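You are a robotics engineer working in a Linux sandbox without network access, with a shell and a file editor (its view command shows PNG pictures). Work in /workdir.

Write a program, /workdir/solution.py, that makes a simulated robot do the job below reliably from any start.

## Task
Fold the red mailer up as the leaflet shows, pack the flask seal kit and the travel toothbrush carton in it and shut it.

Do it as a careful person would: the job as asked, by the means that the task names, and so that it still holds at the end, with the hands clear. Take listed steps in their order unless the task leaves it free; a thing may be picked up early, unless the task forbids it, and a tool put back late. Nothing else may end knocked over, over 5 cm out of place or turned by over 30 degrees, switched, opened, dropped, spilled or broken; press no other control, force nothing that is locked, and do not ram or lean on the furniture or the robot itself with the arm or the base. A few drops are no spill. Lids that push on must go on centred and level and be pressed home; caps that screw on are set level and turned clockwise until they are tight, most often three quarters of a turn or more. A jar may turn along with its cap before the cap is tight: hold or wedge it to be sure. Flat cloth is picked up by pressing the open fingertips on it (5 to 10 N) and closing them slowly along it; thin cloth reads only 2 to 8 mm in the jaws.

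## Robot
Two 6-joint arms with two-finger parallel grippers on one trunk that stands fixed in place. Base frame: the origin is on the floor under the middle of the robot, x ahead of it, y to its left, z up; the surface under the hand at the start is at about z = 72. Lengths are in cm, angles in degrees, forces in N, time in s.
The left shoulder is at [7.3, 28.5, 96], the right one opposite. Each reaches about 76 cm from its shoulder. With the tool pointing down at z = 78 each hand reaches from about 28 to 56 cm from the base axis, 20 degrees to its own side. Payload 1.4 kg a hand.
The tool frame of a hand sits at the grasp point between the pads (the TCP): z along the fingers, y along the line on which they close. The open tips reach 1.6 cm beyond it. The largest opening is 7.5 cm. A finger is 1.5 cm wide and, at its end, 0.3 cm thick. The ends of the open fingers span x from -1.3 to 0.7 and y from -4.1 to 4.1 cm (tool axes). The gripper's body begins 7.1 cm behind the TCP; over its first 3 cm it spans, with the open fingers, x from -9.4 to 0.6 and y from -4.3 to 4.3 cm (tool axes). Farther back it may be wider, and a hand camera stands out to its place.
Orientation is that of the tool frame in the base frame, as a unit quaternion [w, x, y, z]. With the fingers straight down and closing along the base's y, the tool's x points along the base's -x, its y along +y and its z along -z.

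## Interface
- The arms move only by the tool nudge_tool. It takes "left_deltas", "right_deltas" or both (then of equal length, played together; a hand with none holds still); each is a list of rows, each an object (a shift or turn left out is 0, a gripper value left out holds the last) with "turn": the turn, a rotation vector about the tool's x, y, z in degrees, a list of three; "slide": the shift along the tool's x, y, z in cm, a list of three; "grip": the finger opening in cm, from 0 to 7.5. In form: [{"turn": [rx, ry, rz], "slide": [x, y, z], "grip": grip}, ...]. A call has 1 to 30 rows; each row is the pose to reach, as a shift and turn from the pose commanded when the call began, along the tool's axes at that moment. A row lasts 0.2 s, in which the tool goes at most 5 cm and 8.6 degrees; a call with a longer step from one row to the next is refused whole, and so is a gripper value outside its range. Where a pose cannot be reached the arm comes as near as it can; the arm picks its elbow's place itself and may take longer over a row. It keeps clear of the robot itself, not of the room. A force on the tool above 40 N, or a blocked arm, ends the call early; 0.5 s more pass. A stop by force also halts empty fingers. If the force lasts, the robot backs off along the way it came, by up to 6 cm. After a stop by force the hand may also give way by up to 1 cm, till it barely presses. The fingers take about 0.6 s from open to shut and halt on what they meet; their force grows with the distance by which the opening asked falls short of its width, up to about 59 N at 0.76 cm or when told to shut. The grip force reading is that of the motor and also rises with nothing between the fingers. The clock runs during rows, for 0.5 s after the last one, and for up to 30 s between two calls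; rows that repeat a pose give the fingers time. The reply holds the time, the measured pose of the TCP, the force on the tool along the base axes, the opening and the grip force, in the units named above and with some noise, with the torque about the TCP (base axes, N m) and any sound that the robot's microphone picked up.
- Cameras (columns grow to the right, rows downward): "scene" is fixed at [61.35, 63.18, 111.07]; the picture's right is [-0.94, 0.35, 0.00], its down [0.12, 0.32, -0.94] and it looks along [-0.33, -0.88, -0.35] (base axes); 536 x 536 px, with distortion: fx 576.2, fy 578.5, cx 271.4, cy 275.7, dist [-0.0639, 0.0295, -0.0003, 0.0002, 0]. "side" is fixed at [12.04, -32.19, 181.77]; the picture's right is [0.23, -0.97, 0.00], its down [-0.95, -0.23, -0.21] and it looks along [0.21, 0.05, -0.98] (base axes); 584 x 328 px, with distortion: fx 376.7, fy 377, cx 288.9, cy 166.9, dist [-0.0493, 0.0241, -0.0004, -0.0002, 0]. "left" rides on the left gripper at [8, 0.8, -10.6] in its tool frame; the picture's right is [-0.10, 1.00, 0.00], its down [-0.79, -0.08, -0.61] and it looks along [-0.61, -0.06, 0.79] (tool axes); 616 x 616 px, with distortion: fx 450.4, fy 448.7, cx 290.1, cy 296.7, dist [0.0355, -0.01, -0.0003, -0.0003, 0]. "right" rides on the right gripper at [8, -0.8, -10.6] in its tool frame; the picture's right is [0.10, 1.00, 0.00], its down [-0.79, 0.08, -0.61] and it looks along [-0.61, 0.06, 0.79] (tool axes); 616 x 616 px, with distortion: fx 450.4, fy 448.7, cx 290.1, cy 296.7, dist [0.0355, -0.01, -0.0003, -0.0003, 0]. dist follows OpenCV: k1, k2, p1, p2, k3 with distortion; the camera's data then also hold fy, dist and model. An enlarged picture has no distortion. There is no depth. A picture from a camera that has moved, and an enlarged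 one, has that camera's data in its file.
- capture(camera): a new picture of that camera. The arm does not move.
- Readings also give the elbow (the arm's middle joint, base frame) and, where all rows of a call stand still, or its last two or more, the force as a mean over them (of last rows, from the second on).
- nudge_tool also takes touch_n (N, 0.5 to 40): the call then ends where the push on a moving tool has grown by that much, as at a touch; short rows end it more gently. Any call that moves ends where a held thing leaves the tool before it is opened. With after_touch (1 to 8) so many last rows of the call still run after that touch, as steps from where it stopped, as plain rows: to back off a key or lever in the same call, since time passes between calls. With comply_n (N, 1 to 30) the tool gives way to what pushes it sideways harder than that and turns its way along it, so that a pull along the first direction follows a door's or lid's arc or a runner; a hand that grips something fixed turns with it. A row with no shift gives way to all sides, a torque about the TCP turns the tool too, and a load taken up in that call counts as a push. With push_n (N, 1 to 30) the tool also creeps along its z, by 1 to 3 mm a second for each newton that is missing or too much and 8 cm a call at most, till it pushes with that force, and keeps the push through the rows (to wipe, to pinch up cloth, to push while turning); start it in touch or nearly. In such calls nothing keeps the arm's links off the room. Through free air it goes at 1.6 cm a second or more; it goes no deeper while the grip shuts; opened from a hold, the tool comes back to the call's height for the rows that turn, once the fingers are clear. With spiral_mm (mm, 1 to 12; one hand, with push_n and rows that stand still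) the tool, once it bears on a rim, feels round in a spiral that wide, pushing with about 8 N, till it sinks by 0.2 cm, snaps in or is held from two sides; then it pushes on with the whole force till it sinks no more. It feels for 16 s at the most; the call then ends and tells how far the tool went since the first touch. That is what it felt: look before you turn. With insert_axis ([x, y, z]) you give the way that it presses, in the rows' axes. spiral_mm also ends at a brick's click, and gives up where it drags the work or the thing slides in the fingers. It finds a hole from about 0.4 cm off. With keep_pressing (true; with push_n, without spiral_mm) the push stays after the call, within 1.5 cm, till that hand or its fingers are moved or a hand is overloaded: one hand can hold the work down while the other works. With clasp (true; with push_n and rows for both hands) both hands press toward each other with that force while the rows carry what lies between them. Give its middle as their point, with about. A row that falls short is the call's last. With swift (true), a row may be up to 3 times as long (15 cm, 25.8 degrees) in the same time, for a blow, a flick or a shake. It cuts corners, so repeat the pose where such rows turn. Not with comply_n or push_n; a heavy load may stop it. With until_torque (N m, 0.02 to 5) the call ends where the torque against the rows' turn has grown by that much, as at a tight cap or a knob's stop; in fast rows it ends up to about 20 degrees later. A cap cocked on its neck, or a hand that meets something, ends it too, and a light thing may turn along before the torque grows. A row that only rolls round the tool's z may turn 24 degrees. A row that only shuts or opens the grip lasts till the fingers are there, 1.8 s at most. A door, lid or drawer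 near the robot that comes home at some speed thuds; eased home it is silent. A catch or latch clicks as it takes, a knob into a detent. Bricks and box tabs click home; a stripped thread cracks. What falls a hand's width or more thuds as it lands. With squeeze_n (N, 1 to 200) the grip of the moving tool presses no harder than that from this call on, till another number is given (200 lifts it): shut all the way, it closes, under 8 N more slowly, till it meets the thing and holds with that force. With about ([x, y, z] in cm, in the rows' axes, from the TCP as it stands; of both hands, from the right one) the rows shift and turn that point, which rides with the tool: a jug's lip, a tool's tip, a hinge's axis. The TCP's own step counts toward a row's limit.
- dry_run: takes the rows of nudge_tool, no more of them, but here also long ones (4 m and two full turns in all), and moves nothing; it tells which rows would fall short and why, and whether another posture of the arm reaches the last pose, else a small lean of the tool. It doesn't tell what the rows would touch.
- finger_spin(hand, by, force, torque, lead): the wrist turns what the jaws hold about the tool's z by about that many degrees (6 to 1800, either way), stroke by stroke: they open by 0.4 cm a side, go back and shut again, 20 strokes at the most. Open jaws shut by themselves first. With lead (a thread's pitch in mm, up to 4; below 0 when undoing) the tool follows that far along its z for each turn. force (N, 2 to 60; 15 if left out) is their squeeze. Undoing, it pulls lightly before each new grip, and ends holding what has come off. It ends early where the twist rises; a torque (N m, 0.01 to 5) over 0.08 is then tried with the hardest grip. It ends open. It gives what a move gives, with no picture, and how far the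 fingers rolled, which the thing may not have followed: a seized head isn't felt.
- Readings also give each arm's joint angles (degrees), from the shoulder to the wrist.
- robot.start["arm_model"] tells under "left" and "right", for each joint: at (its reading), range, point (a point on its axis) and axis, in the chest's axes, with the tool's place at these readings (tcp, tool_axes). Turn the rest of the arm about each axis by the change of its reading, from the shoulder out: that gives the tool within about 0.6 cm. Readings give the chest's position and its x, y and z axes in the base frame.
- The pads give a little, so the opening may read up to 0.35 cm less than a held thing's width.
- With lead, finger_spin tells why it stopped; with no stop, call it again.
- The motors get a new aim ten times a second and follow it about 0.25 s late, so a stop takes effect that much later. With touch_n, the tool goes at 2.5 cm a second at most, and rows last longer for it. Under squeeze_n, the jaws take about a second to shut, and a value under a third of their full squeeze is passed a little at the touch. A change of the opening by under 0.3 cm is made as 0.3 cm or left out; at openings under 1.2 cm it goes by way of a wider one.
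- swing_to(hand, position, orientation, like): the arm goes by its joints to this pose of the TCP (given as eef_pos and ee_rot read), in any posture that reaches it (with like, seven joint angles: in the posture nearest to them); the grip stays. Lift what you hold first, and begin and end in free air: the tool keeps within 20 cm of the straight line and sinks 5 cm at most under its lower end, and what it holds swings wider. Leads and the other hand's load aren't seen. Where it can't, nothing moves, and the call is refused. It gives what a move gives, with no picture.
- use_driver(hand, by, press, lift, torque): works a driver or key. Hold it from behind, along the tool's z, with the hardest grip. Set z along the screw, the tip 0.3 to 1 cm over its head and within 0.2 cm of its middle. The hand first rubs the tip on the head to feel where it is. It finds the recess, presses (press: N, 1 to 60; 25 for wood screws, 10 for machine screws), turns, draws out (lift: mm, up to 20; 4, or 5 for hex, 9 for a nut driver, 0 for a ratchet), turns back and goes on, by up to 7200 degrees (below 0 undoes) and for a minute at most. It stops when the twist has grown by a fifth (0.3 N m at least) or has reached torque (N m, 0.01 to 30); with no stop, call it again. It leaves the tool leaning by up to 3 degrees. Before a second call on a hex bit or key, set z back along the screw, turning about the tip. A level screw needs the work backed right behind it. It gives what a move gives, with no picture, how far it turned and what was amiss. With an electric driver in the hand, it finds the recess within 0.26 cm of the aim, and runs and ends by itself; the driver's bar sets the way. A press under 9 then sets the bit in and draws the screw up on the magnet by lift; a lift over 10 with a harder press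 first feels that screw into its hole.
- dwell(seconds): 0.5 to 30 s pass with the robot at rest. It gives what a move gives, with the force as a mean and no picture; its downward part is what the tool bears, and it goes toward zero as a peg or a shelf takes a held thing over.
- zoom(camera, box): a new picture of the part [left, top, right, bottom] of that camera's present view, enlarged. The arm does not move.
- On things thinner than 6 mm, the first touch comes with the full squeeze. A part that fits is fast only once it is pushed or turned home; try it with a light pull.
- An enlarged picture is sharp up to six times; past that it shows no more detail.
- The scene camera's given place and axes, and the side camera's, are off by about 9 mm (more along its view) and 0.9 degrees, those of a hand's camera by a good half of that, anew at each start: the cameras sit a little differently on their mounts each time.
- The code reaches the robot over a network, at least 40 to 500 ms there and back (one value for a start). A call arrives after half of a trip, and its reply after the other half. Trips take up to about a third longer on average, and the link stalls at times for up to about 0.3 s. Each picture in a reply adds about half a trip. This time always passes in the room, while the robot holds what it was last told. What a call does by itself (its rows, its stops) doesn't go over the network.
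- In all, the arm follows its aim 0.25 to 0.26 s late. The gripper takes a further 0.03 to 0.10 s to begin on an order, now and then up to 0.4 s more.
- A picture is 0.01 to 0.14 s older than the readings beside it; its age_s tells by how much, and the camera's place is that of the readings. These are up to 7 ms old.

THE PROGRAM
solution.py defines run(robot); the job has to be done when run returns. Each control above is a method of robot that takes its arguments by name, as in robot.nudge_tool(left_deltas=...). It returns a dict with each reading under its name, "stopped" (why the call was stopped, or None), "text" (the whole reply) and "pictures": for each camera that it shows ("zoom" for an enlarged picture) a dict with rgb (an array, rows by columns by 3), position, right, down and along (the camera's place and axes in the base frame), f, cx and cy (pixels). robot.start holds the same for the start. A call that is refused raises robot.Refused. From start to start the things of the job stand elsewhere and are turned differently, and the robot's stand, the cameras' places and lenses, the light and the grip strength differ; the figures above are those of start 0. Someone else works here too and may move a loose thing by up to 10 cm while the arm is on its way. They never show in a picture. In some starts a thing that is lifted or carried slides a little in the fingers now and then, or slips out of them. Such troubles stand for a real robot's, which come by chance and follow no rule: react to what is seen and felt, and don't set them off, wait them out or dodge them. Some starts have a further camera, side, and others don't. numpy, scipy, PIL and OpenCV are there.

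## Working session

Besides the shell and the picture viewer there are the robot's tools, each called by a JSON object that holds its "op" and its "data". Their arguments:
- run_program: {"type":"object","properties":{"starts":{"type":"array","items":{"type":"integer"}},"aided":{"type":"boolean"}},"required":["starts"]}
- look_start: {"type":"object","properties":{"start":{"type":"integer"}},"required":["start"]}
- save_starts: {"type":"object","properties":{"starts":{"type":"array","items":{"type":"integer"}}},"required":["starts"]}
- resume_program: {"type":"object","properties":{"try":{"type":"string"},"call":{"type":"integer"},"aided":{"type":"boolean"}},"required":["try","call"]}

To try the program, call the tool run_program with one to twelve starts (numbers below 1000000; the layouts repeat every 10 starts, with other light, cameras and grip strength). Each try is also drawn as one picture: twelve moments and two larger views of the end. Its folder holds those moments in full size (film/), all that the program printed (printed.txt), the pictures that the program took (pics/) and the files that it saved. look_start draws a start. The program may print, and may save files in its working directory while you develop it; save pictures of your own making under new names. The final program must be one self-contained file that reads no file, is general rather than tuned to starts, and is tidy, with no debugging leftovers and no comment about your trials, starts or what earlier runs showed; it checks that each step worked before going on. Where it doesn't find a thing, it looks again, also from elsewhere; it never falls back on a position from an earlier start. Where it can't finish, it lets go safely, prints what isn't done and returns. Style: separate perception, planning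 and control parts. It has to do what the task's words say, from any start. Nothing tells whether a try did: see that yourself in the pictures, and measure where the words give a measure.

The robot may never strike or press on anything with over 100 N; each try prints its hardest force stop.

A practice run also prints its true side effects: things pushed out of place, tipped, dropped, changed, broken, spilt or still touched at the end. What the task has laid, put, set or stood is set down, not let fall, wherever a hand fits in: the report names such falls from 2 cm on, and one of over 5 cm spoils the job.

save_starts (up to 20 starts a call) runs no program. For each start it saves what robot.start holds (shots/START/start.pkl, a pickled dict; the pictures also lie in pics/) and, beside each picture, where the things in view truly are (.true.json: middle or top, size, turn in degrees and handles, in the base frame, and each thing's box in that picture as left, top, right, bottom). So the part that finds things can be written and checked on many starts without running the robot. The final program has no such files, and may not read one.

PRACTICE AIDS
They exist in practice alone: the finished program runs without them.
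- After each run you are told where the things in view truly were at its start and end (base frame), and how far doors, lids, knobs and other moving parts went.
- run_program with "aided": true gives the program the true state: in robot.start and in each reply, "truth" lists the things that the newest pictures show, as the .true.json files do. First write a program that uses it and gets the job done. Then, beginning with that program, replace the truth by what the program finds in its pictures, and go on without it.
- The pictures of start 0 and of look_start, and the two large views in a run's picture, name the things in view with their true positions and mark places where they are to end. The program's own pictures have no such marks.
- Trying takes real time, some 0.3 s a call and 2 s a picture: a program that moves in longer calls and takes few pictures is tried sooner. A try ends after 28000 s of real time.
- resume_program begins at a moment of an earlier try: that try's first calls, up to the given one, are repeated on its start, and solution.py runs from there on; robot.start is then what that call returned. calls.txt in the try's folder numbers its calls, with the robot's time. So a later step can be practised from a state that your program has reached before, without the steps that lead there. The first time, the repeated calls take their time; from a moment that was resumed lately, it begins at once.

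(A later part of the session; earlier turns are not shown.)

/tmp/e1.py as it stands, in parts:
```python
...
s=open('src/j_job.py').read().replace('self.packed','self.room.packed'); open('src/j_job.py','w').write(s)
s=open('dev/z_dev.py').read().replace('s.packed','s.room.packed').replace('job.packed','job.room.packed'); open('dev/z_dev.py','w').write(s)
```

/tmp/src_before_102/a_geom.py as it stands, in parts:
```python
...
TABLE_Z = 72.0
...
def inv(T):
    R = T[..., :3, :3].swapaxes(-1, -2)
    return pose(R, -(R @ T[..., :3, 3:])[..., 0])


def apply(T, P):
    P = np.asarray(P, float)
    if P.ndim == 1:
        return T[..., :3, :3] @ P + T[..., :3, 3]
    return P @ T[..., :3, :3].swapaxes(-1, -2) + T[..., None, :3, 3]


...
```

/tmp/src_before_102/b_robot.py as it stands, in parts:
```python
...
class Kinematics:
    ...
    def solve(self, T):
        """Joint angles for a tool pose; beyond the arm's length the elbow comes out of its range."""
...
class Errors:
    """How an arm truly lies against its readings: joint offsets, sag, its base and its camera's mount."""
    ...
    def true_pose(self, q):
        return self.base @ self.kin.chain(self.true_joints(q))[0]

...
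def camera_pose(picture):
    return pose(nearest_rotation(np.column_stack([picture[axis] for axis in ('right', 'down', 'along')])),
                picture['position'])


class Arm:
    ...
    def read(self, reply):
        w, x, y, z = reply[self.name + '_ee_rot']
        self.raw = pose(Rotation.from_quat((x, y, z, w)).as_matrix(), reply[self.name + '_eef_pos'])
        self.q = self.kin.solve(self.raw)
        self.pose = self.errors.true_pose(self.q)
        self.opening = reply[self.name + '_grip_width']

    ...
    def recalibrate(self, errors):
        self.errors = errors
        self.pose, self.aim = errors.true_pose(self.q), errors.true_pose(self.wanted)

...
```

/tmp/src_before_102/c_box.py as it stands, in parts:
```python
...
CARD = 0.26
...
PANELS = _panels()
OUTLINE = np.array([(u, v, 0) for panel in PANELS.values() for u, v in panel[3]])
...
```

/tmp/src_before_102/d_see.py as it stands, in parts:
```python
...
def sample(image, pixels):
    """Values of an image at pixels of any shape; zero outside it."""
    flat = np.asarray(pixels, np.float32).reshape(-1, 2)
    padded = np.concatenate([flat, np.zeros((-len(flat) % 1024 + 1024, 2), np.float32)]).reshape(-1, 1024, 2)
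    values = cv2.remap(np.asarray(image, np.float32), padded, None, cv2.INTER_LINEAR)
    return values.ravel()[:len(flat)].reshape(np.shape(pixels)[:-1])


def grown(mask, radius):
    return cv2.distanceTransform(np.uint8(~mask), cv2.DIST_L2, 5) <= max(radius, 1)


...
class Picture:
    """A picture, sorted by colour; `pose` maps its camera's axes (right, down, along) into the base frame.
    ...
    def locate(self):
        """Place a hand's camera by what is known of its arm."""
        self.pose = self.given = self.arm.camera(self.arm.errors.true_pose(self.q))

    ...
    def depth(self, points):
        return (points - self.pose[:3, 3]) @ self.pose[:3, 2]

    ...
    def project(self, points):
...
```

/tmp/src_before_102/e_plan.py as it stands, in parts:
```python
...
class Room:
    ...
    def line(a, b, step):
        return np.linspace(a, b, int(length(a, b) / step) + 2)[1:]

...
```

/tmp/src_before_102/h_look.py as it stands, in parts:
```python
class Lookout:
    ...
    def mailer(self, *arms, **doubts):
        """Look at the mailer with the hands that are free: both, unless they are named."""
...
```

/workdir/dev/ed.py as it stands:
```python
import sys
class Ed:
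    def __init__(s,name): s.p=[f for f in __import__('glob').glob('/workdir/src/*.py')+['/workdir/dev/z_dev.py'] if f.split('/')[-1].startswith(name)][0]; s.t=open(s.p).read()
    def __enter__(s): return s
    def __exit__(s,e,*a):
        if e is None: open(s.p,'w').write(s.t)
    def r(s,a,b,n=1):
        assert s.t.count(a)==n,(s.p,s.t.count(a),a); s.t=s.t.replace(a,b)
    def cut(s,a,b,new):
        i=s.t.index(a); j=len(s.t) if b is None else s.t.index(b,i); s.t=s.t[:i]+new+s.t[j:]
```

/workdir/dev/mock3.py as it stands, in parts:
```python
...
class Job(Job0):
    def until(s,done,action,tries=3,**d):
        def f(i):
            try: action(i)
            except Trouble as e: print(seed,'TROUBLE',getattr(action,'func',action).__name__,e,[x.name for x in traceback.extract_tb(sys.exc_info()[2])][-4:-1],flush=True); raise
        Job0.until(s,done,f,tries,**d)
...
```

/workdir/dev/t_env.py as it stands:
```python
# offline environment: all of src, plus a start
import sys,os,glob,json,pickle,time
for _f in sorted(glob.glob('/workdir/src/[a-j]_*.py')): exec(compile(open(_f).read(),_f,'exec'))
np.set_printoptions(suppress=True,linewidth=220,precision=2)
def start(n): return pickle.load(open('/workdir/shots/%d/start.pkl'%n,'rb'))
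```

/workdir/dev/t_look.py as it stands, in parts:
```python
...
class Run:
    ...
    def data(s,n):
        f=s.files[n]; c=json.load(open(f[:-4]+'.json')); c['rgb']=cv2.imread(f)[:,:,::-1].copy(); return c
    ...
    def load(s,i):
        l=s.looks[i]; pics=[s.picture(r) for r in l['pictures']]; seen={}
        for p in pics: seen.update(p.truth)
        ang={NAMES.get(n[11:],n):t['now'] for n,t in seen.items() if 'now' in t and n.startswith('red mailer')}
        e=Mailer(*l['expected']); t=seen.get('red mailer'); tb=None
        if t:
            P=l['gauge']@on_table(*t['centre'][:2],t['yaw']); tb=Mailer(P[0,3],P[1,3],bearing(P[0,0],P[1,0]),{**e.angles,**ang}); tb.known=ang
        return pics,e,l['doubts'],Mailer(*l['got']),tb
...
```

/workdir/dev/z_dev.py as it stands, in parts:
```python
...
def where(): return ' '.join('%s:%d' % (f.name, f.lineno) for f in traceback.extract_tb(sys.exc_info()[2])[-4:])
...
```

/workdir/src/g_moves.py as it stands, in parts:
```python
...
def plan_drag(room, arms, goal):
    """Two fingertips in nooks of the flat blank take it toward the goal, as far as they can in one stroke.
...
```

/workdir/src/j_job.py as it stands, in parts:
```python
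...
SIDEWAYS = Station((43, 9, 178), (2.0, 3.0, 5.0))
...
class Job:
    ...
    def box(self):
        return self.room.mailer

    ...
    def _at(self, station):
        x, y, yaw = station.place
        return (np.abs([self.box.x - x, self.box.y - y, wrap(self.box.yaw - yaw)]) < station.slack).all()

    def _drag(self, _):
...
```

```bash
cd /workdir; sed -n 110,451p src/d_see.py
```

```text
def best_overlap(points, views, middle, reach, steps):
    """The [x, y, yaw] near `middle` at which a thing's points fall on the most evidence, and their mean evidence.

    `views` pairs pictures with images that are positive where the thing shows and negative where it does not.
    """
    xs, ys, yaws = [m + s * np.arange(-math.ceil(r / s), math.ceil(r / s) + 1) for m, r, s in zip(middle, reach, steps)]
    places = np.array([(x, y, TABLE_Z) for x in xs for y in ys])
    scores = np.array([sum(sample(evidence, picture.project(points @ rot(UP, yaw).T + places[:, None])).mean(1)
                           for picture, evidence in views) for yaw in yaws])
    turn, place = np.unravel_index(scores.argmax(), scores.shape)
    return (*places[place, :2], yaws[turn]), scores.max()


def _rim(name, step=0.4):
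    """Points all round a panel, the outward direction at each, and whether the card ends there."""
    outline, points, outward = np.array(PANELS[name][3]), [], []
    for a, b in zip(outline, np.roll(outline, -1, 0)):
        count = max(1, int(np.linalg.norm(b - a) / step))
        points += [(*(a + (i + 0.5) / count * (b - a)), 0) for i in range(count)]
        outward += [np.cross(unit((*(b - a), 0)), UP) * np.sign(cv2.contourArea(np.float32(outline), True))] * count
    cut = [all(cv2.pointPolygonTest(np.float32(panel[3]), tuple((p + 0.1 * n)[:2]), False) < 0
               for panel in PANELS.values()) for p, n in zip(points, outward)]
    return np.array(points), np.array(outward), np.array(cut)


def _speckle(outline, step=2.0):
    """Points spread evenly over an outline's inside."""
    grid = itertools.product(np.arange(-23, 24, step), np.arange(-10.6, 28, step))
    inside = [(u, v, CARD) for u, v in grid if cv2.pointPolygonTest(np.float32(outline), (u, v), False) > 0]
    return np.reshape(inside, (-1, 3))


RIMS = {name: _rim(name) for name in PANELS}
RIM_PANELS = np.concatenate([[name] * len(RIMS[name][0]) for name in PANELS])
RIM_IS_CUT = np.concatenate([RIMS[name][2] for name in PANELS])
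SPECKLES = {name: _speckle(panel[3]) for name, panel in PANELS.items()}


def facing(box, picture):
    """Each panel's frame, moved to that face of the card which the camera sees."""
    eye = picture.pose[:3, 3]
    return {name: shifted(F, CARD * F[:3, 2] * ((eye - F[:3, 3]) @ F[:3, 2] > CARD / 2))
            for name, F in box.frames().items()}


def silhouette(box, picture):
    return picture.paint([apply(F, np.insert(PANELS[name][3], 2, 0, 1)) for name, F in facing(box, picture).items()])


def search_mailer(box, pictures, reach, steps):
    """The mailer, bent as it is, at the place within reach where it covers the most red."""
    points = np.concatenate([apply(F, SPECKLES[name]) for name, F in panel_frames(box.angles).items()])
    views = [(p, cv2.blur(p.red - 1.0 * p.light, (5, 5))) for p in pictures]
    place, score = best_overlap(points, views, (box.x, box.y, box.yaw), reach, steps)
    return box.at(*place), score


def misfit(box, picture):
    """The areas (cm2) where the mailer should show and does not, and where red shows close beside it."""
    model, scale = silhouette(box, picture), picture.scale(box.pose[:3, 3])
    _, labels = cv2.connectedComponents(np.uint8(picture.solid_red))
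    stray = np.isin(labels, labels[model & (labels > 0)]) & ~model & grown(model, 3 * scale)
    lettering = grown(opened(np.any(list(picture.tints.values()), 0), 2), 0.8 * scale)
    return [opened(wrong, 0.3 * scale).sum() / scale ** 2 for wrong in (model & picture.light & ~lettering, stray)]


def in_view(box, points, eye):
    """Which points of the card no other panel covers."""
    seen = np.ones(len(points), bool)
    for name, F in box.frames().items():
        P, E = apply(inv(F), points) - CARD / 2 * UP, apply(inv(F), eye) - CARD / 2 * UP
        through = P + (P[:, 2] / (P[:, 2] - E[2] + 1e-9))[:, None] * (E - P)
        normals, offsets = HULLS[name]
        seen &= ~((P[:, 2] * np.sign(E[2]) < -0.05) & ((through[:, :2] @ normals.T - offsets).max(1) < 0.2))
    return seen


def edge_on(box, names, eyes):
    """Whether any of the named panels turns only its edge to all these eyes."""
    return any(np.abs(unit(eyes - apply(F, RIMS[name][0].mean(0))) @ F[:3, 2]).max() < 0.2
               for name, F in box.frames().items() if name in names)


Edges = namedtuple('Edges', 'points panels distances slopes')


def _probe(picture, frames, lift):
    """The panels' rims, their outward directions, their pixels, and the normals to them in the picture."""
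    points = np.concatenate([apply(F, RIMS[name][0] + lift * UP) for name, F in frames.items()])
    outward = np.concatenate([RIMS[name][1] @ F[:3, :3].T for name, F in frames.items()])
    along = np.concatenate([np.cross(RIMS[name][1], UP) @ F[:3, :3].T for name, F in frames.items()])
    pixels = picture.project(points)
    return points, outward, pixels, unit(picture.project(points + 0.05 * along) - pixels + 1e-9)[:, ::-1] * (1, -1)


def _nearest_peaks(picture, points, pixels, normals, keep, reach, response):
    """Search across the kept points for the nearest peak of a response; NaN where there is none."""
    around = pixels[:, None] + np.array([-4, 0, 4])[:, None] * normals[:, None]
    keep = keep & (picture.depth(points) > 8) & (sample(~picture.hidden, around) > 0.99).all(1)
    points, pixels, normals = points[keep], pixels[keep], normals[keep]
    offsets = np.arange(-reach - 1, reach + 2)

    def read(image, across, along=0):
        return sample(image, pixels[:, None] + (offsets + across)[:, None] * normals[:, None]
                      + along * normals[:, None, ::-1] * (1, -1))

    strength, valid = response(read)
    before, peak, after = strength[:, :-2], strength[:, 1:-1], strength[:, 2:]
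    good = (peak >= before) & (peak > after) & valid[:, 1:-1]
    places = offsets[1:-1] + 0.5 * (before - after) / np.minimum(before - 2 * peak + after, -1e-9)
    nearest = np.where(good, np.abs(places), np.inf).argmin(1)
    distances = np.where(good, places, np.nan)[np.arange(len(points)), nearest]
    slopes = [((picture.project(points + 0.01 * e) - pixels) * normals).sum(1) / 0.01 for e in np.eye(3)]
    return Edges(points, RIM_PANELS[keep], distances, np.transpose(slopes))


def match_edges(box, picture, reach):
    """Points of the mailer's edges, how many pixels from each the edge shows, and how that changes as they move.

    Against the room an edge shows where red ends; against the mailer itself, as the pale line of its cut face.
    """
    def red_ends(read):
        drop = read(picture.redness, -1) - read(picture.redness, 1)
        return drop, ((drop > 0.035) & (read(picture.red, -3) > 0.5) & (read(picture.red, 3) < 0.5)
                      & (read(picture.hidden, 3) < 0.01))

    def pale_line(read):
        middle, left, right = (np.mean([read(picture.paleness, across, along) for along in (-3, -1, 1, 3)], 0)
                               for across in (0, -4, 4))
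        return middle, (middle > np.maximum(left, right) + 0.05) & (np.maximum(left, right) < 0.66)

    model, scale, eye = silhouette(box, picture), picture.scale(box.pose[:3, 3]), picture.pose[:3, 3]
    points, _, pixels, normals = _probe(picture, facing(box, picture), 0)
    beside = np.array([2.0, 0.45 * scale + 2])[:, None, None]
    ahead, behind = (sample(model, pixels + s * beside * normals) > 0.5 for s in (1, -1))
    normals[ahead[0]] *= -1
    bounding = ahead[0] & ~behind.any(0) | behind[0] & ~ahead.any(0)
    outer = _nearest_peaks(picture, points, pixels, normals, bounding, reach, red_ends)
    points, outward, pixels, normals = _probe(picture, box.frames(), CARD / 2)
    showing = (RIM_IS_CUT & ahead.all(0) & behind.all(0) & ((unit(eye - points) * outward).sum(1) > 0.45)
               & (points[:, 2] > TABLE_Z + 1) & in_view(box, points, eye))
    inner = _nearest_peaks(picture, points, pixels, normals, showing, reach, pale_line)
    return Edges(*map(np.concatenate, zip(outer, inner)))


Verdict = namedtuple('Verdict', 'cost share sound')


def judge(box, pictures):
    """How badly the mailer explains the pictures, the share of its edges that show, and if that will do."""
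    bare, stray = np.sum([misfit(box, picture) for picture in pictures], 0)
    matched = np.concatenate([np.abs(match_edges(box, picture, 3).distances) < 2.5 for picture in pictures])
    share = matched.sum() / (len(matched) + 10)
    return Verdict(bare + stray + 0.1 * (~matched).sum() - 0.2 * matched.sum(), share, bare < 6 and share > 0.62)


def fit_mailer(expected, pictures, spreads, shake=(0.06, 0.12), reaches=(24, 16, 10, 6, 4, 3)):
    """Fit the mailer's edges to the pictures.

    `spreads` tells how far its place, its yaw and its creases may be from what is expected, `shake` the same of
    the cameras, which are moved too. Returns the mailer and the covariance of the unknowns, the cameras' last.
    """
    creases = [name for name in spreads if name in PANELS]
    own = 3 + len(creases)
    prior = np.diag(1 / np.square([spreads['place']] * 2 + [spreads['yaw']] + [spreads[name] for name in creases]
                                  + list(np.repeat(shake, 3)) * len(pictures)))
    x, box = np.zeros(len(prior)), expected
    for picture in pictures:
        picture.pose = picture.given
    for reach in reaches:
        frames, rows, distances = box.frames(), [], []
        for i, picture in enumerate(pictures):
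            edges = match_edges(box, picture, reach)
            points, panels, d, slopes = (column[np.isfinite(edges.distances)] for column in edges)
            J = np.zeros((len(d), len(x)))
            J[:, :2], J[:, 2] = slopes[:, :2], np.radians(np.cross(points - box.pose[:3, 3], slopes)[:, 2])
            for j, name in enumerate(creases):
                _, point, axis, _ = PANELS[name]
                levers = np.cross(points - apply(frames[name], (*point, CARD / 2)), slopes)
                J[:, 3 + j] = np.radians(levers @ frames[name][:3, :2] @ axis) * np.isin(panels, CARRIED[name])
            J[:, own + 6 * i:own + 6 * i + 6] = -np.hstack(
                [slopes, np.radians(np.cross(points - picture.pose[:3, 3], slopes))])
            rows.append(J)
            distances.append(d)
        J, distances, step = np.concatenate(rows), np.concatenate(distances), np.zeros(len(x))
        for _ in range(6):
            weights = 0.25 / (max(0.7, reach / 6) ** 2 + (distances - J @ step) ** 2)
            H = J.T @ (J * weights[:, None]) + prior
            step = np.linalg.solve(H, J.T @ (weights * distances) - prior @ x)
        x += step
        box = expected.at(expected.x + x[0], expected.y + x[1], expected.yaw + x[2]).bent(
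            **{name: min(expected.angles[name] + change, 92 if name == 'lid' else 150)
               for name, change in zip(creases, x[3:])})
        for picture, change in zip(pictures, x[own:].reshape(-1, 6)):
            picture.pose = pose(from_rotvec(change[3:]) @ picture.given[:3, :3], picture.given[:3, 3] + change[:3])
    return box, np.linalg.inv(H)


def variants(box, name):
    """The ways in which a crease may have been left: a side wall's three curl together, a low lid has its flap in."""
    if name == 'lid':
        return [box.bent(lid=angle, flap=177 - angle if angle > 56 else flap)
                for angle in range(-17, 92, 6) for flap in {box.angles['flap'], 68}]
    if not name.startswith('inner'):
        return [box.bent(**{name: angle}) for angle in range(-18, 121, 6)]
    states = [(90, 180)] + list(itertools.product(range(6, 67, 12), range(0, 121, 30)))
    return [box.bent(**{'outer' + name[-1]: angle, 'top' + name[-1]: curl / 2, name: curl / 2})
            for angle, curl in states]


def track_mailer(expected, pictures, doubts):
    """The mailer in the pictures, and the verdict on it; `doubts` are the spreads of creases that may be far off."""
    spreads = dict({name: 2.5 if abs(a) > 12 else 1.0 for name, a in expected.angles.items()}, place=1.5, yaw=4.0)
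    spreads.update(dict({'base': 0.3}, **doubts))

    def better(best, start):
        box, _ = fit_mailer(start, pictures, spreads, reaches=(24, 16, 10, 6, 4, 3) if best is None else (10, 6, 4, 3))
        verdict = judge(box, pictures)
        return (box, verdict) if best is None or verdict.cost < best[1].cost - 1.5 else best

    best = better(None, expected)
    if not best[1].sound:
        best = better(best, search_mailer(expected, pictures, (12, 12, 30), (1.0, 1.0, 4))[0])
    for name in [name for name in doubts if name in PANELS and doubts[name] > 7] * 2:
        box = best[0]
        other = min(variants(box, name), key=lambda other: judge(other, pictures).cost)
        if max(abs(other.angles[crease] - box.angles[crease]) for crease in PANELS) > 5:
            best = better(best, other)
    return best


def search_item(article, picture, level=TABLE_Z):
    """The places in a picture where the article may be lying at that level, each with its fit (up to 1)."""
    length, width, height = article.size
    left, found = opened(picture.hues[article.hue], 1), []
    while left.any() and len(found) < 3:
        _, labels, stats, centroids = cv2.connectedComponentsWithStats(np.uint8(left))
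        label = 1 + stats[1:, cv2.CC_STAT_AREA].argmax()
        scale = picture.scale(picture.on_level(centroids[label], level + height)[0])
        patch = left & grown(labels == label, 0.5 * length * scale)
        left = left & ~patch
        spot = picture.on_level(np.argwhere(patch).mean(0)[::-1], level + height)[0]
        if patch.sum() < 2 * scale ** 2 or not (15 < spot[0] < 75 and abs(spot[1]) < 70):
            found.append((0.0, None))
            continue
        ground = picture.light | picture.red
        body = closed(~ground & ~picture.hidden, 0.5 * scale) & grown(patch, 2.2 * scale)
        views = [(picture, cv2.blur(body - 1.0 * (ground & ~body), (3, 3)))]
        options = []
        for size, doubt in (((length, width, height), 0.0), ((length, height, width), 0.06)):
            points = size * np.array(list(itertools.product(np.linspace(-0.49, 0.49, 21),
                                                            np.linspace(-0.48, 0.48, 11), (0, 1))))
            points += (level - TABLE_Z) * UP
            place, _ = best_overlap(points[::3], views, (*spot[:2], 0), (4, 4, 90), (0.7, 0.7, 12))
            place, score = best_overlap(points, views, place, (0.75, 0.75, 8), (0.15, 0.15, 2))
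            item = Item(pose(rot(UP, place[2]), (*place[:2], level + size[2] / 2)), np.array(size))
            covered = (picture.paint([outline_of(item, picture)]) & body).sum() / max(body.sum(), 1)
            options.append((min(score, covered) - doubt, item))
        found.append(max(options, key=lambda option: option[0]))
    return [(score, item) for score, item in found if score > 0.25]


def outline_of(item, picture):
    """Those corners of an item that bound it in a picture."""
    corners = apply(item.pose, np.array(list(itertools.product((-0.5, 0.5), repeat=3))) * item.size)
    return corners[cv2.convexHull(np.float32(picture.project(corners)), returnPoints=False).ravel()]


def tinted(article, picture, item):
    """Where the article's colour shows within the outline of an item."""
    return opened(picture.tints[article.hue], 2) & picture.paint([outline_of(item, picture)])


def tinted_area(article, picture, item):
    return tinted(article, picture, item).sum() / picture.scale(item.pose[:3, 3]) ** 2


def place_inside(article, picture, box, height):
    """The middle, in the open mailer's frame, of an article whose top is at that height; None if it does not show.

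    Seen from the front, its far edge is the sharp one. Its colour stops short of one end, where a stripe follows.
    """
    inside = Item(shifted(box.pose, 3 * UP), (18.5, 10, 1))
    if tinted_area(article, picture, inside) < 6:
        return None
    colour, scale = tinted(article, picture, inside), picture.scale(box.pose[:3, 3])
    whole = colour | opened(~picture.red & ~picture.hidden, 0.35 * scale) & grown(colour, 1.6 * scale)
    colour, whole = (apply(inv(box.pose), picture.on_level(np.argwhere(mask)[:, ::-1], TABLE_Z + height))
                     for mask in (colour, whole))
    u = np.percentile(whole[:, 0], (1.5, 98.5)).mean()
    middle = colour[np.argsort(np.abs(colour[:, 0] - u))[:len(colour) // 4]]
    return np.array([u, np.percentile(middle[:, 1], 99) - article.size[1] / 2])


def lies_as_seen(article, item, picture):
    """Whether the article's colour shows where the item is, and not on the table round it."""
    tight, wide = (tinted_area(article, picture, Item(item.pose, item.size + (more, more, 0))) for more in (1.2, 8))
    return tight > max(6, 0.96 * wide)


Sighting = namedtuple('Sighting', 'arm q camera weight')


def sight_blank(picture, box, rough):
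    """Where a hand's camera stood, in the frame of the flat blank that it shows; None if that is not clear."""
    picture.locate()
    if rough:
        box, _ = search_mailer(box, [picture], (10, 10, 12), (1.25, 1.25, 4))
    box, covariance = fit_mailer(box, [picture], {'place': 1e-3, 'yaw': 1e-3}, (2.0, 4.0),
                                 (40, 30) * rough + (22, 16, 10, 6, 4, 3, 3))
    covariance = covariance[3:, 3:]
    if np.diag(covariance)[:3].max() > 0.4 ** 2 or judge(box, [picture]).share < 0.85:
        return None
    turn = np.kron(np.eye(2), box.pose[:3, :3])
    covariance = turn.T @ covariance @ turn + np.diag(np.repeat([0.04, 0.08], 3) ** 2)
    return Sighting(picture.arm, picture.q, inv(box.pose) @ picture.pose, np.linalg.inv(np.linalg.cholesky(covariance)))


def calibrate(arms, sightings, box):
    """The errors of each arm and the blank's place that explain the sightings, and how badly each is explained."""
    count = len(Errors.SPREAD)

    def unpack(x):
        return ({arm: Errors(arm.kin, x[3 + count * i:3 + count * (i + 1)]) for i, arm in enumerate(arms)},
                box.at(*(x[:3] + (box.x, box.y, box.yaw))))

    def misses(x):
        errors, blank = unpack(x)
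        result = []
        for arm in arms:
            own = [s for s in sightings if s.arm is arm]
            if own:
                q, seen = np.array([s.q for s in own]), np.array([s.camera for s in own])
                C = inv(blank.pose) @ errors[arm].true_pose(q) @ arm.mount @ errors[arm].mount
                d = np.hstack([C[:, :3, 3] - seen[:, :3, 3], rotvec(C[:, :3, :3] @ inv(seen)[:, :3, :3])])
                result += [s.weight @ row for s, row in zip(own, d)]
        return np.array(result)

    spread = np.r_[20, 20, 40, np.tile(Errors.SPREAD, len(arms))]
    x = least_squares(lambda x: np.r_[misses(x).ravel(), x / spread], np.zeros(len(spread)), x_scale=spread,
                      loss='soft_l1', f_scale=2.5, max_nfev=40).x
    return (*unpack(x), np.sqrt(np.mean(misses(x) ** 2, 1)))
```

```bash
cd /workdir; cat > /tmp/e.py <<'E'
exec(open('dev/ed.py').read())
with Ed('d_') as e:
    e.r("""        self.redness, self.paleness = r - 0.55 * (g + b), (g + b + 0.05) / (2 * r + 0.1)
""","""        self.redness, self.paleness, self.lightness = r - 0.55 * (g + b), (g + b + 0.05) / (2 * r + 0.1), least
""")
    e.r("""Sighting = namedtuple(""",'''def table_edge(pictures):
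    """The x of the table's near edge, where the lightness steps along a whole line; None if no such line shows."""
    xs, ys = np.arange(17.5, 42, 0.25), np.arange(-30.0, 31.0)
    grid, steps = np.stack(np.broadcast_arrays(xs[:, None], ys, TABLE_Z), -1), []
    for picture in pictures:
        picture.locate()
        near, far = (picture.project(grid + (s, 0, 0)) for s in (-0.4, 0.4))
        bare = ~grown(picture.solid_red | picture.hidden, 6)
        shown = (sample(bare, near) > 0.99) & (sample(bare, far) > 0.99) & (picture.depth(grid) > 8)
        steps.append(np.where(shown, sample(picture.lightness, far) - sample(picture.lightness, near), np.nan))
    lines = [line[np.isfinite(line)] for line in np.hstack(steps)]
    strength = np.array([abs(np.median(line)) if len(line) > 30 else 0.0 for line in lines])
    if strength.max() < 0.06:
        return None
    return xs[strength > 0.6 * strength.max()].max() - 0.25


Sighting = namedtuple(''')
E
python3 /tmp/e.py; cat dev/t_see.py | head -12; cat > /tmp/t2.py <<'E'
exec(open('/workdir/dev/t_look.py').read())
import sys
for n in sys.argv[1:]:
    r=Run(n); 
    try: S=pickle.load(open(r.d+'/states.pkl','rb')); S=S[min(S)]
    except Exception: continue
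    for a,v in zip(r.arms,S['errors']): a.recalibrate(Errors(a.kin,v))
    pics=[]
    for k in sorted(r.files)[:22]:
        f=r.files[k]; cam=f[:-4].split('_')[-1]
        if cam not in('left','right'): continue
        d=r.data(k); arm=r.arms[cam=='right']; q=arm.kin.solve(camera_pose(d)@inv(arm.mount)); arm.pose=arm.errors.true_pose(q); arm.opening=7.5
        pics.append(Picture(d,[arm],cam))
    info={}
    def tr(fr,ev,arg):
        if fr.f_code.co_name!='table_edge': return None
        if ev=='return': info.update(fr.f_locals)
        return tr
    t0=time.time(); sys.settrace(tr); x=table_edge(pics); sys.settrace(None); s,xs=info['strength'],info['xs']; i=s.argmax()
    print(n,x,'peak %.2f at %.2f n=%d, next %.2f'%(s.max(),xs[i],len(info['lines'][i]),s[abs(xs-xs[i])>1.5].max()),'old %.1f'%S['table_x'],'%.1fs'%(time.time()-t0),flush=True)
E
(python3 /tmp/t2.py 102.5{0..9} > /tmp/o1 & python3 /tmp/t2.py 98.4{0..9} 94.3{0..9} > /tmp/o2; wait); cat /tmp/o1 /tmp/o2
```

```text
exec(open('/workdir/dev/t_env.py').read())
def montage(ims,n,path='/tmp/a.png',size=None,labels=None):
    h=max(i.shape[0] for i in ims); w=max(i.shape[1] for i in ims)
    if size: w,h=size
    out=[]
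    for k,i in enumerate(ims):
        s=min(w/i.shape[1],h/i.shape[0]); i=cv2.resize(i,None,fx=s,fy=s,interpolation=cv2.INTER_AREA if s<1 else cv2.INTER_CUBIC)
        o=np.zeros((h,w,3),np.uint8); o[:i.shape[0],:i.shape[1]]=i[:h,:w]
        cv2.putText(o,str(labels[k] if labels else k),(4,18),0,.6,(255,255,0),2); out.append(o)
    while len(out)%n: out.append(out[0]*0)
    cv2.imwrite(path,np.vstack([np.hstack(out[i:i+n]) for i in range(0,len(out),n)])[:,:,::-1])
def classes(p,rgb):
102.50 21.5 peak 0.48 at 21.25 n=162, next 0.02 old 25.0 0.1s
102.51 25.5 peak 0.28 at 25.50 n=184, next 0.01 old 25.0 0.1s
102.52 26.75 peak 0.31 at 26.75 n=202, next 0.01 old 32.0 0.1s
102.53 25.25 peak 0.24 at 25.25 n=162, next 0.02 old 25.0 0.2s
102.54 31.5 peak 0.31 at 31.50 n=297, next 0.01 old 32.0 0.1s
102.55 20.5 peak 0.30 at 20.50 n=262, next 0.02 old 25.0 0.2s
102.56 21.0 peak 0.48 at 21.00 n=227, next 0.02 old 25.0 0.1s
102.57 26.5 peak 0.30 at 26.50 n=196, next 0.02 old 31.5 0.1s
102.58 21.25 peak 0.32 at 21.25 n=238, next 0.03 old 25.0 0.1s
102.59 20.25 peak 0.21 at 20.25 n=106, next 0.02 old 28.0 0.1s
98.40 21.25 peak 0.53 at 21.25 n=168, next 0.03 old 25.0 0.2s
98.41 25.75 peak 0.28 at 25.75 n=172, next 0.01 old 25.0 0.1s
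98.42 26.75 peak 0.15 at 26.75 n=177, next 0.01 old 32.0 0.1s
98.43 25.25 peak 0.25 at 25.25 n=144, next 0.02 old 25.1 0.1s
98.44 31.75 peak 0.26 at 31.75 n=296, next 0.01 old 32.0 0.1s
98.45 20.5 peak 0.22 at 20.50 n=200, next 0.03 old 25.0 0.1s
98.46 21.0 peak 0.46 at 21.00 n=224, next 0.01 old 25.0 0.1s
98.47 26.5 peak 0.24 at 26.75 n=194, next 0.01 old 31.6 0.2s
98.48 21.25 peak 0.26 at 21.25 n=227, next 0.03 old 25.0 0.1s
98.49 20.0 peak 0.22 at 20.00 n=106, next 0.02 old 28.0 0.1s
94.30 21.5 peak 0.48 at 21.50 n=124, next 0.03 old 25.0 0.1s
94.31 25.5 peak 0.41 at 25.50 n=188, next 0.02 old 25.0 0.1s
94.32 26.75 peak 0.35 at 26.75 n=222, next 0.01 old 32.0 0.2s
94.34 31.5 peak 0.28 at 31.50 n=299, next 0.02 old 32.0 0.2s
94.35 20.5 peak 0.24 at 20.50 n=195, next 0.02 old 25.0 0.1s
94.36 21.0 peak 0.51 at 21.00 n=175, next 0.01 old 25.0 0.1s
94.37 26.5 peak 0.32 at 26.75 n=178, next 0.01 old 31.5 0.1s
94.38 21.25 peak 0.29 at 21.25 n=237, next 0.03 old 25.0 0.1s
94.39 20.0 peak 0.23 at 20.00 n=94, next 0.02 old 28.0 0.1s
```

```bash
cd /workdir; grep -n "def table_edge" src/d_see.py; for d in runs/{094,098,102}_start*; do grep -B1 "^== _loosen \[\] 0" $d/log.txt | head -1 | awk -v d=${d: -2} '{printf "%s:(%s %s %s) ", d,$3,$4,$5}'; done; echo; grep -n "SIDEWAYS\|table_x" src/*.py dev/*.py | cut -c1-160
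```

```text
410:def table_edge(pictures):
30:(43.1 9.6 -180) 31:(43.9 8.1 176) 32:(43.6 8.7 -179) 34:(42.8 9.0 176) 35:(43.1 10.1 179) 36:(43.9 8.2 176) 37:(43.9 9.0 -179) 38:(43.7 8.8 179) 39:(43.1 9.0 176) 40:(43.2 9.8 -178) 41:(43.5 8.8 178) 42:(43.6 8.9 -179) 43:(43.2 9.4 -178) 44:(42.9 9.1 177) 45:(43.2 9.9 178) 46:(44.7 7.7 175) 47:(43.9 8.8 -180) 48:(43.1 9.4 -179) 49:(42.8 9.1 176) 50:(43.0 9.4 -179) 51:(43.3 8.9 179) 52:(43.8 8.8 180) 53:(42.9 9.3 180) 54:(42.8 9.0 177) 55:(43.0 9.9 178) 56:(44.3 7.6 175) 57:(43.5 8.8 -180) 58:(43.2 9.4 -180) 59:(42.8 9.2 175) 
src/e_plan.py:28:        self.table_x = 32.0
src/g_moves.py:145:                           8 * (points[:, 0] - room.table_x)], 0)
src/g_moves.py:177:            if is_aside(place, room.mailer) and place.pose[0, 3] - item.size[0] / 2 > room.table_x
src/h_look.py:53:                room.table_x = min(room.table_x, max(apply(room.mailer.pose, OUTLINE)[:, 0].min() + 2, 25.0))
src/j_job.py:8:SIDEWAYS = Station((43, 9, 178), (2.0, 3.0, 5.0))
src/j_job.py:114:        way, strokes = plan_drag(self.room, rig.arms, SIDEWAYS.place)
src/j_job.py:205:        self.until(lambda: self._at(SIDEWAYS), self._drag, 5)
dev/t_look.py:37:    room=Room(); room.mailer=Mailer(*S['box']); room.table_x=S['table_x']; room.items={a:Item(*S['items'][a.hue]) for a in (KIT,CARTON) if a.hu
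dev/z_dev.py:121:        DEV.setdefault('states', {})[DEV['n']] = dict(box=(b.x, b.y, b.yaw, b.angles), items={k.hue: tuple(v) for k, v in s.room.items.items()}
dev/z_dev.py:138:        DEV['n'] = call; DEV['gauge'] = S['gauge']; job.room.mailer = Mailer(*S['box']); job.room.table_x = S['table_x']; job.room.packed = [KI
```

```bash
cd /workdir; cat > /tmp/e.py <<'E'
exec(open('dev/ed.py').read())
with Ed('d_') as e:
    e.r("""    if strength.max() < 0.06:
        return None
    return xs[strength > 0.6 * strength.max()].max() - 0.25
""","""    return xs[strength.argmax()] if strength.max() > 0.06 else None
""")
with Ed('h_') as e:
    e.r("""                room.table_x = min(room.table_x, max(apply(room.mailer.pose, OUTLINE)[:, 0].min() + 2, 25.0))
""","""                edge = table_edge(pictures)
                if edge is not None:
                    room.table_x = max(edge + 0.5, 25.0)
""")
    e.r('''"""Find the things roughly, then use the flat blank to learn how far the arms' readings are off."""''',
        '''"""Find the things roughly, learn from the flat blank how far the arms' readings are off, find the table."""''')
with Ed('e_') as e:
    e.r('''    """The mailer and the articles on the table as last seen, and the articles that are packed, lowest first."""
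''','''    """The mailer and the articles on the table as last seen, and the articles that are packed, lowest first.

    The table is taken to bear what lies beyond `table_x`.
    """
''')
with Ed('c_') as e:
    e.r("""OUTLINE = np.array([(u, v, 0) for panel in PANELS.values() for u, v in panel[3]])
""","")
with Ed('j_') as e:
    e.r("""    def _drag(self, _):
        rig = self.rig
        way, strokes = plan_drag(self.room, rig.arms, SIDEWAYS.place)
""","""    def _drag(self, station, _):
        rig = self.rig
        way, strokes = plan_drag(self.room, rig.arms, station.place)
""")
    e.r("""    # --- leaflet 2: front and back walls ---
""","""    def lay_sideways(self):
        \"\"\"The table has to bear the root of the near side panel, by which the blank is held down.\"\"\"
        x, y, yaw = SIDEWAYS.place
        nearest = self.room.table_x + 11.7
        station = SIDEWAYS._replace(place=(max(x, nearest + 1), y, yaw))
        self.until(lambda: self._at(station) and self.box.x > nearest, partial(self._drag, station), 5)

    # --- leaflet 2: front and back walls ---
""")
    e.r("""        self.until(lambda: self._at(SIDEWAYS), self._drag, 5)
""","""        self.lay_sideways()
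""")
    e.r("(25, -25, -90), (3, 0.2 if wall == 'back' else -1.7, CARD))","(16, -24, -90), (3, 0.1 if wall == 'back' else -1.4, CARD))")
E
python3 /tmp/e.py; grep -n "OUTLINE" src/*.py dev/*.py | head; python3 - <<'E'
s=open('/workdir/dev/mock3.py').read()
s=s.replace("def lies_as_seen","def table_edge(p): return float(os.environ.get('EDGE') or [21.3,25.5,26.7,25.2,31.6,20.5,21,26.6,21.2,20.1][seed%10])\ndef lies_as_seen")
open('/workdir/dev/mock3.py','w').write(s)
E
(python3 dev/mock3.py 60 61 62 63 64 74 & python3 dev/mock3.py 65 66 67 68 69;  EDGE=34 python3 dev/mock3.py 84; wait)
```

```text
65 42s;   q _bend_flap [ 38.  44. 138. -92.  88. -85.] [-1.  1.  1.  5. -0.  2.]
60 45s; 66 42s; 61 39s; 62 44s; 67 45s; 68 41s;   q _bend_flap [ 35.  44. 139. -89.  83. -89.] [1. 1. 1. 1. 2. 4.]
63 43s; 69 42s; 
margin _bend_flap:0.2 _carry/go:3.0
table _carry:-0.7 _lift_side:0.4
zone _fold_ear/go:-1.2 _fold_ear:-1.2
arms _press_home:1.1 _press_home/go:1.6 _bend_flap:1.9
64 43s;   q _bend_flap [ 39.  45. 143. -92.  90. -87.] [-1. -0.  1.  0. -1.  2.]
84 41s; 
margin _bend_flap:-4.3
table _carry:-0.7 _lift_side:0.4
zone _fold_ear/go:-1.3 _fold_ear:-1.3
arms _press_home:1.3 _press_home/go:1.8
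  q _bend_flap [ 34.  42. 145. -89.  86. -84.] [-1. -0.  0.  0. -0.  1.]
74 42s; 
margin _bend_flap:-4.3 look/go:3.3 _turn/go:3.7
table _carry:-0.7 _lift_side:0.4
zone _fold_ear:-1.4 _fold_ear/go:-1.3 _turn/go:0.1
arms _press_home:1.2 _press_home/go:1.7 _bend_flap:1.8
```

```bash
cd /workdir; dev/mk "LAST=9"; awk 'length>120{print FILENAME": "FNR}' src/*.py
```

```text
(no output)
```

{"op": "run_program", "data": {"starts": [60,61,62,63,64,65,66,67,68,69], "aided": true}}

```text
start 60: the program ran to its end; ended at 1680 s after 599 calls; force stops 0; side effects: none; picture: runs/103_start60/film.png
truly, at the start (base frame, cm): red mailer middle [34.9, -13.3, 72.1], turned -64.0 degrees; flask seal kit middle [46.3, 14.6, 72.9], turned 47.0 degrees; red mailer inside top [35.3, -13.2, 72.3], turned -64.0 degrees; travel toothbrush carton middle [29.6, -39.0, 72.9], turned 44.0 degrees; red mailer right front ear middle [32.8, -27.5, 72.1], turned to -0.0 degrees (shut 90.0, open 0.0); red mailer front wall middle [27.5, -17.0, 72.1], turned to 0.0 degrees (shut 90.0, open 0.0); red mailer right outer wall middle [40.7, -25.0, 72.1], turned to -0.0 degrees (shut 90.0, open 0.0); red mailer right wall top middle [42.2, -28.1, 72.1], turned to -0.0 degrees (shut 90.0, open 0.0); red mailer right inner wall middle [43.7, -31.2, 72.1], turned to -0.0 degrees (shut 90.0, open 0.0); red mailer right back ear middle [47.4, -20.3, 72.1], turned to 0.0 degrees (shut 90.0, open 0.0); red mailer left front ear middle [22.4, -6.4, 72.1], turned to -0.0 degrees (shut 90.0, open 0.0); red mailer back wall middle [42.4, -9.7, 72.1], turned to -0.0 degrees (shut 90.0, open 0.0); red mailer left outer wall middle [29.2, -1.7, 72.1], turned to -0.0 degrees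 (shut 90.0, open 0.0); red mailer right lid wing middle [54.5, -15.9, 72.1], turned to 0.0 degrees (shut 90.0, open 0.0); red mailer left wall top middle [27.6, 1.4, 72.1], turned to -0.0 degrees (shut 90.0, open 0.0); red mailer left back ear middle [37.0, 0.8, 72.1], turned to 0.0 degrees (shut 90.0, open 0.0)
truly, at the end (base frame, cm): red mailer middle [40.5, -0.2, 72.1], turned -60.0 degrees; flask seal kit middle [40.7, -0.4, 73.2], turned 30.0 degrees; red mailer inside top [40.9, 0.0, 72.3], turned -60.0 degrees; travel toothbrush carton middle [39.9, -0.3, 75.0], turned 120.0 degrees; red mailer left wall top middle [35.7, 8.0, 78.5], turned to 85.4 degrees (shut 90.0, open 0.0); red mailer left back ear middle [38.2, 9.4, 75.1], turned to 89.5 degrees (shut 90.0, open 0.0); red mailer left outer wall middle [35.5, 8.3, 75.3], turned to 89.6 degrees (shut 90.0, open 0.0); red mailer left inner wall middle [35.9, 7.7, 75.4], turned to 93.9 degrees (shut 90.0, open 0.0); red mailer left lid wing middle [36.2, 7.4, 75.9], turned to 89.1 degrees (shut 90.0, open 0.0); red mailer right front ear middle [42.8, -9.9, 75.2], turned to 89.4 degrees (shut 90.0, open 0.0); red mailer left front ear middle [33.2, 6.6, 75.2], turned to 89.4 degrees (shut 90.0, open 0.0); red mailer right wall top middle [45.3, -8.4, 78.4], turned to 93.7 degrees (shut 90.0, open 0.0); leaflet middle [66.0, -54.8, 85.3], turned -92.0 degrees; red mailer right outer wall middle [45.5, -8.7, 75.3], turned to 89.6 degrees (shut 90.0, open 0.0); red mailer right inner wall middle [45.1, -8.1, 75.3], turned to 85.7 degrees (shut 90.0, open 0.0); red mailer right lid wing middle [45.0, -7.7, 75.9], turned to 89.0 degrees (shut 90.0, open 0.0)
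truly, parts that move: red mailer right front ear turns from 90 (shut) to 0 (open) degrees: -0 at the start, -16.9 to 140.4 on the way, 89.4 at the end; red mailer front wall turns from 90 (shut) to 0 (open) degrees: 0 at the start, 0 to 144.1 on the way, 89.2 at the end; red mailer right outer wall turns from 90 (shut) to 0 (open) degrees: -0 at the start, -0 to 90.4 on the way, 89.6 at the end; red mailer right wall top turns from 90 (shut) to 0 (open) degrees: -0 at the start, -0 to 98.2 on the way, 93.7 at the end; red mailer right inner wall turns from 90 (shut) to 0 (open) degrees: -0 at the start, -0 to 111 on the way, 85.7 at the end; red mailer right back ear turns from 90 (shut) to 0 (open) degrees: 0 at the start, -27.9 to 145.9 on the way, 89.5 at the end; red mailer left front ear turns from 90 (shut) to 0 (open) degrees: -0 at the start, -16.9 to 138.7 on the way, 89.4 at the end; red mailer back wall turns from 90 (shut) to 0 (open) degrees: -0 at the start, -0 to 146.6 on the way, 91.2 at the end

start 61: the program ran to its end; ended at 1515 s after 548 calls; force stops 0; side effects: none; picture: runs/103_start61/film.png
truly, at the start (base frame, cm): red mailer middle [44.7, -8.7, 72.1], turned -168.0 degrees; flask seal kit middle [47.6, 17.2, 72.9], turned -114.0 degrees; red mailer inside top [44.8, -9.1, 72.3], turned -168.0 degrees; travel toothbrush carton middle [41.7, -53.1, 72.9], turned -21.0 degrees; red mailer right lid wing middle [37.4, -27.1, 72.1], turned to 0.0 degrees (shut 90.0, open 0.0); red mailer tuck flap middle [49.8, -32.4, 72.1], turned to -0.0 degrees (shut 90.0, open 0.0); red mailer right back ear middle [34.9, -19.2, 72.1], turned to 0.0 degrees (shut 90.0, open 0.0); red mailer lid middle [48.2, -24.8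, 72.1], turned to -0.0 degrees (shut 90.0, open 0.0); red mailer back wall middle [46.4, -16.9, 72.1], turned to -0.0 degrees (shut 90.0, open 0.0); red mailer right outer wall middle [32.0, -11.5, 72.1], turned to -0.0 degrees (shut 90.0, open 0.0); red mailer right wall top middle [28.6, -12.2, 72.1], turned to -0.0 degrees (shut 90.0, open 0.0); red mailer right inner wall middle [25.3, -12.9, 72.1], turned to -0.0 degrees (shut 90.0, open 0.0); red mailer left lid wing middle [58.9, -22.5, 72.1], turned to 0.0 degrees (shut 90.0, open 0.0); red mailer left back ear middle [57.9, -14.2, 72.1], turned to 0.0 degrees (shut 90.0, open 0.0); red mailer right front ear middle [31.5, -3.3, 72.1], turned to -0.0 degrees (shut 90.0, open 0.0); red mailer front wall middle [42.9, -0.7, 72.1], turned to 0.0 degrees (shut 90.0, open 0.0)
truly, at the end (base frame, cm): red mailer middle [40.5, 0.3, 72.1], turned -59.0 degrees; flask seal kit middle [40.8, 0.3, 73.2], turned -150.0 degrees; red mailer inside top [40.8, 0.5, 72.3], turned -59.0 degrees; travel toothbrush carton middle [39.8, 0.1, 75.0], turned 121.0 degrees; red mailer left wall top middle [35.7, 8.5, 78.5], turned to 85.3 degrees (shut 90.0, open 0.0); red mailer left back ear middle [38.1, 9.9, 75.1], turned to 89.5 degrees (shut 90.0, open 0.0); red mailer left outer wall middle [35.5, 8.8, 75.3], turned to 89.6 degrees (shut 90.0, open 0.0); red mailer left inner wall middle [35.8, 8.2, 75.4], turned to 94.0 degrees (shut 90.0, open 0.0); red mailer left lid wing middle [36.2, 7.9, 75.9], turned to 89.1 degrees (shut 90.0, open 0.0); red mailer right front ear middle [42.8, -9.4, 75.2], turned to 89.4 degrees (shut 90.0, open 0.0); red mailer left front ear middle [33.1, 7.0, 75.2], turned to 89.4 degrees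 (shut 90.0, open 0.0); red mailer right wall top middle [45.4, -7.9, 78.5], turned to 85.0 degrees (shut 90.0, open 0.0); red mailer right outer wall middle [45.5, -8.2, 75.3], turned to 89.6 degrees (shut 90.0, open 0.0); red mailer right inner wall middle [45.2, -7.6, 75.4], turned to 94.3 degrees (shut 90.0, open 0.0); red mailer right lid wing middle [45.1, -7.1, 75.9], turned to 89.1 degrees (shut 90.0, open 0.0); red mailer right back ear middle [47.8, -6.4, 75.1], turned to 89.5 degrees (shut 90.0, open 0.0)
truly, parts that move: red mailer right lid wing turns from 90 (shut) to 0 (open) degrees: 0 at the start, 0 to 141.7 on the way, 89.1 at the end; red mailer tuck flap turns from 90 (shut) to 0 (open) degrees: -0 at the start, -0 to 122.8 on the way, 88.1 at the end; red mailer right back ear turns from 90 (shut) to 0 (open) degrees: 0 at the start, -27.9 to 145.5 on the way, 89.5 at the end; red mailer lid turns from 90 (shut) to 0 (open) degrees: -0 at the start, -21.1 to 91.5 on the way, 91.4 at the end; red mailer back wall turns from 90 (shut) to 0 (open) degrees: -0 at the start, -0 to 146.6 on the way, 91.2 at the end; red mailer right outer wall turns from 90 (shut) to 0 (open) degrees: -0 at the start, -0 to 90.4 on the way, 89.6 at the end; red mailer right wall top turns from 90 (shut) to 0 (open) degrees: -0 at the start, -0 to 97.1 on the way, 85 at the end; red mailer right inner wall turns from 90 (shut) to 0 (open) degrees: -0 at the start, -0 to 111.5 on the way, 94.3 at the end

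start 62: the program ran to its end; ended at 1585 s after 593 calls; force stops 0; side effects: none; picture: runs/103_start62/film.png
truly, at the start (base frame, cm): red mailer middle [45.7, -7.1, 72.1], turned -82.0 degrees; flask seal kit middle [49.7, 29.4, 72.9], turned -55.0 degrees; red mailer inside top [46.1, -7.1, 72.3], turned -82.0 degrees; travel toothbrush carton middle [35.4, -37.1, 72.9], turned -119.0 degrees; red mailer left front ear middle [36.1, 3.5, 72.1], turned to -0.0 degrees (shut 90.0, open 0.0); red mailer left inner wall middle [43.1, 12.6, 72.1], turned to -0.0 degrees (shut 90.0, open 0.0); red mailer left wall top middle [43.6, 9.2, 72.1], turned to -0.0 degrees (shut 90.0, open 0.0); red mailer left outer wall middle [44.0, 5.8, 72.1], turned to -0.0 degrees (shut 90.0, open 0.0); red mailer right front ear middle [39.2, -19.8, 72.1], turned to -0.0 degrees (shut 90.0, open 0.0); red mailer front wall middle [37.5, -8.2, 72.1], turned to 0.0 degrees (shut 90.0, open 0.0); red mailer left back ear middle [52.3, 5.6, 72.1], turned to 0.0 degrees (shut 90.0, open 0.0); red mailer right outer wall middle [47.4, -20.0, 72.1], turned to -0.0 degrees (shut 90.0, open 0.0); red mailer right wall top middle [47.9, -23.5, 72.1], turned to -0.0 degrees (shut 90.0, open 0.0); red mailer right inner wall middle [48.3, -26.8, 72.1], turned to -0.0 degrees (shut 90.0, open 0.0); red mailer back wall middle [54.0, -6.0, 72.1], turned to -0.0 degrees (shut 90.0, open 0.0); red mailer left lid wing middle [60.6, 5.9, 72.1], turned to 0.0 degrees (shut 90.0, open 0.0)
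truly, at the end (base frame, cm): red mailer middle [39.2, 0.5, 72.1], turned -59.0 degrees; flask seal kit middle [39.2, 0.5, 73.2], turned 31.0 degrees; red mailer inside top [39.5, 0.7, 72.3], turned -59.0 degrees; travel toothbrush carton middle [38.6, 0.3, 75.0], turned -60.0 degrees; red mailer left wall top middle [34.3, 8.6, 78.5], turned to 85.5 degrees (shut 90.0, open 0.0); red mailer left back ear middle [36.7, 10.1, 75.1], turned to 89.5 degrees (shut 90.0, open 0.0); red mailer left outer wall middle [34.1, 8.9, 75.3], turned to 89.6 degrees (shut 90.0, open 0.0); red mailer left inner wall middle [34.5, 8.3, 75.4], turned to 93.8 degrees (shut 90.0, open 0.0); red mailer left lid wing middle [34.8, 8.0, 75.9], turned to 89.1 degrees (shut 90.0, open 0.0); red mailer left front ear middle [31.8, 7.1, 75.2], turned to 89.4 degrees (shut 90.0, open 0.0); red mailer right wall top middle [44.0, -7.7, 78.5], turned to 85.4 degrees (shut 90.0, open 0.0); red mailer right outer wall middle [44.2, -8.0, 75.3], turned to 89.6 degrees (shut 90.0, open 0.0); red mailer right inner wall middle [43.8, -7.4, 75.4], turned to 93.9 degrees (shut 90.0, open 0.0); red mailer right lid wing middle [43.8, -7.0, 75.9], turned to 89.1 degrees (shut 90.0, open 0.0); red mailer right back ear middle [46.5, -6.3, 75.1], turned to 89.5 degrees (shut 90.0, open 0.0); red mailer front wall middle [34.7, -2.2, 75.3], turned to 89.2 degrees (shut 90.0, open 0.0)
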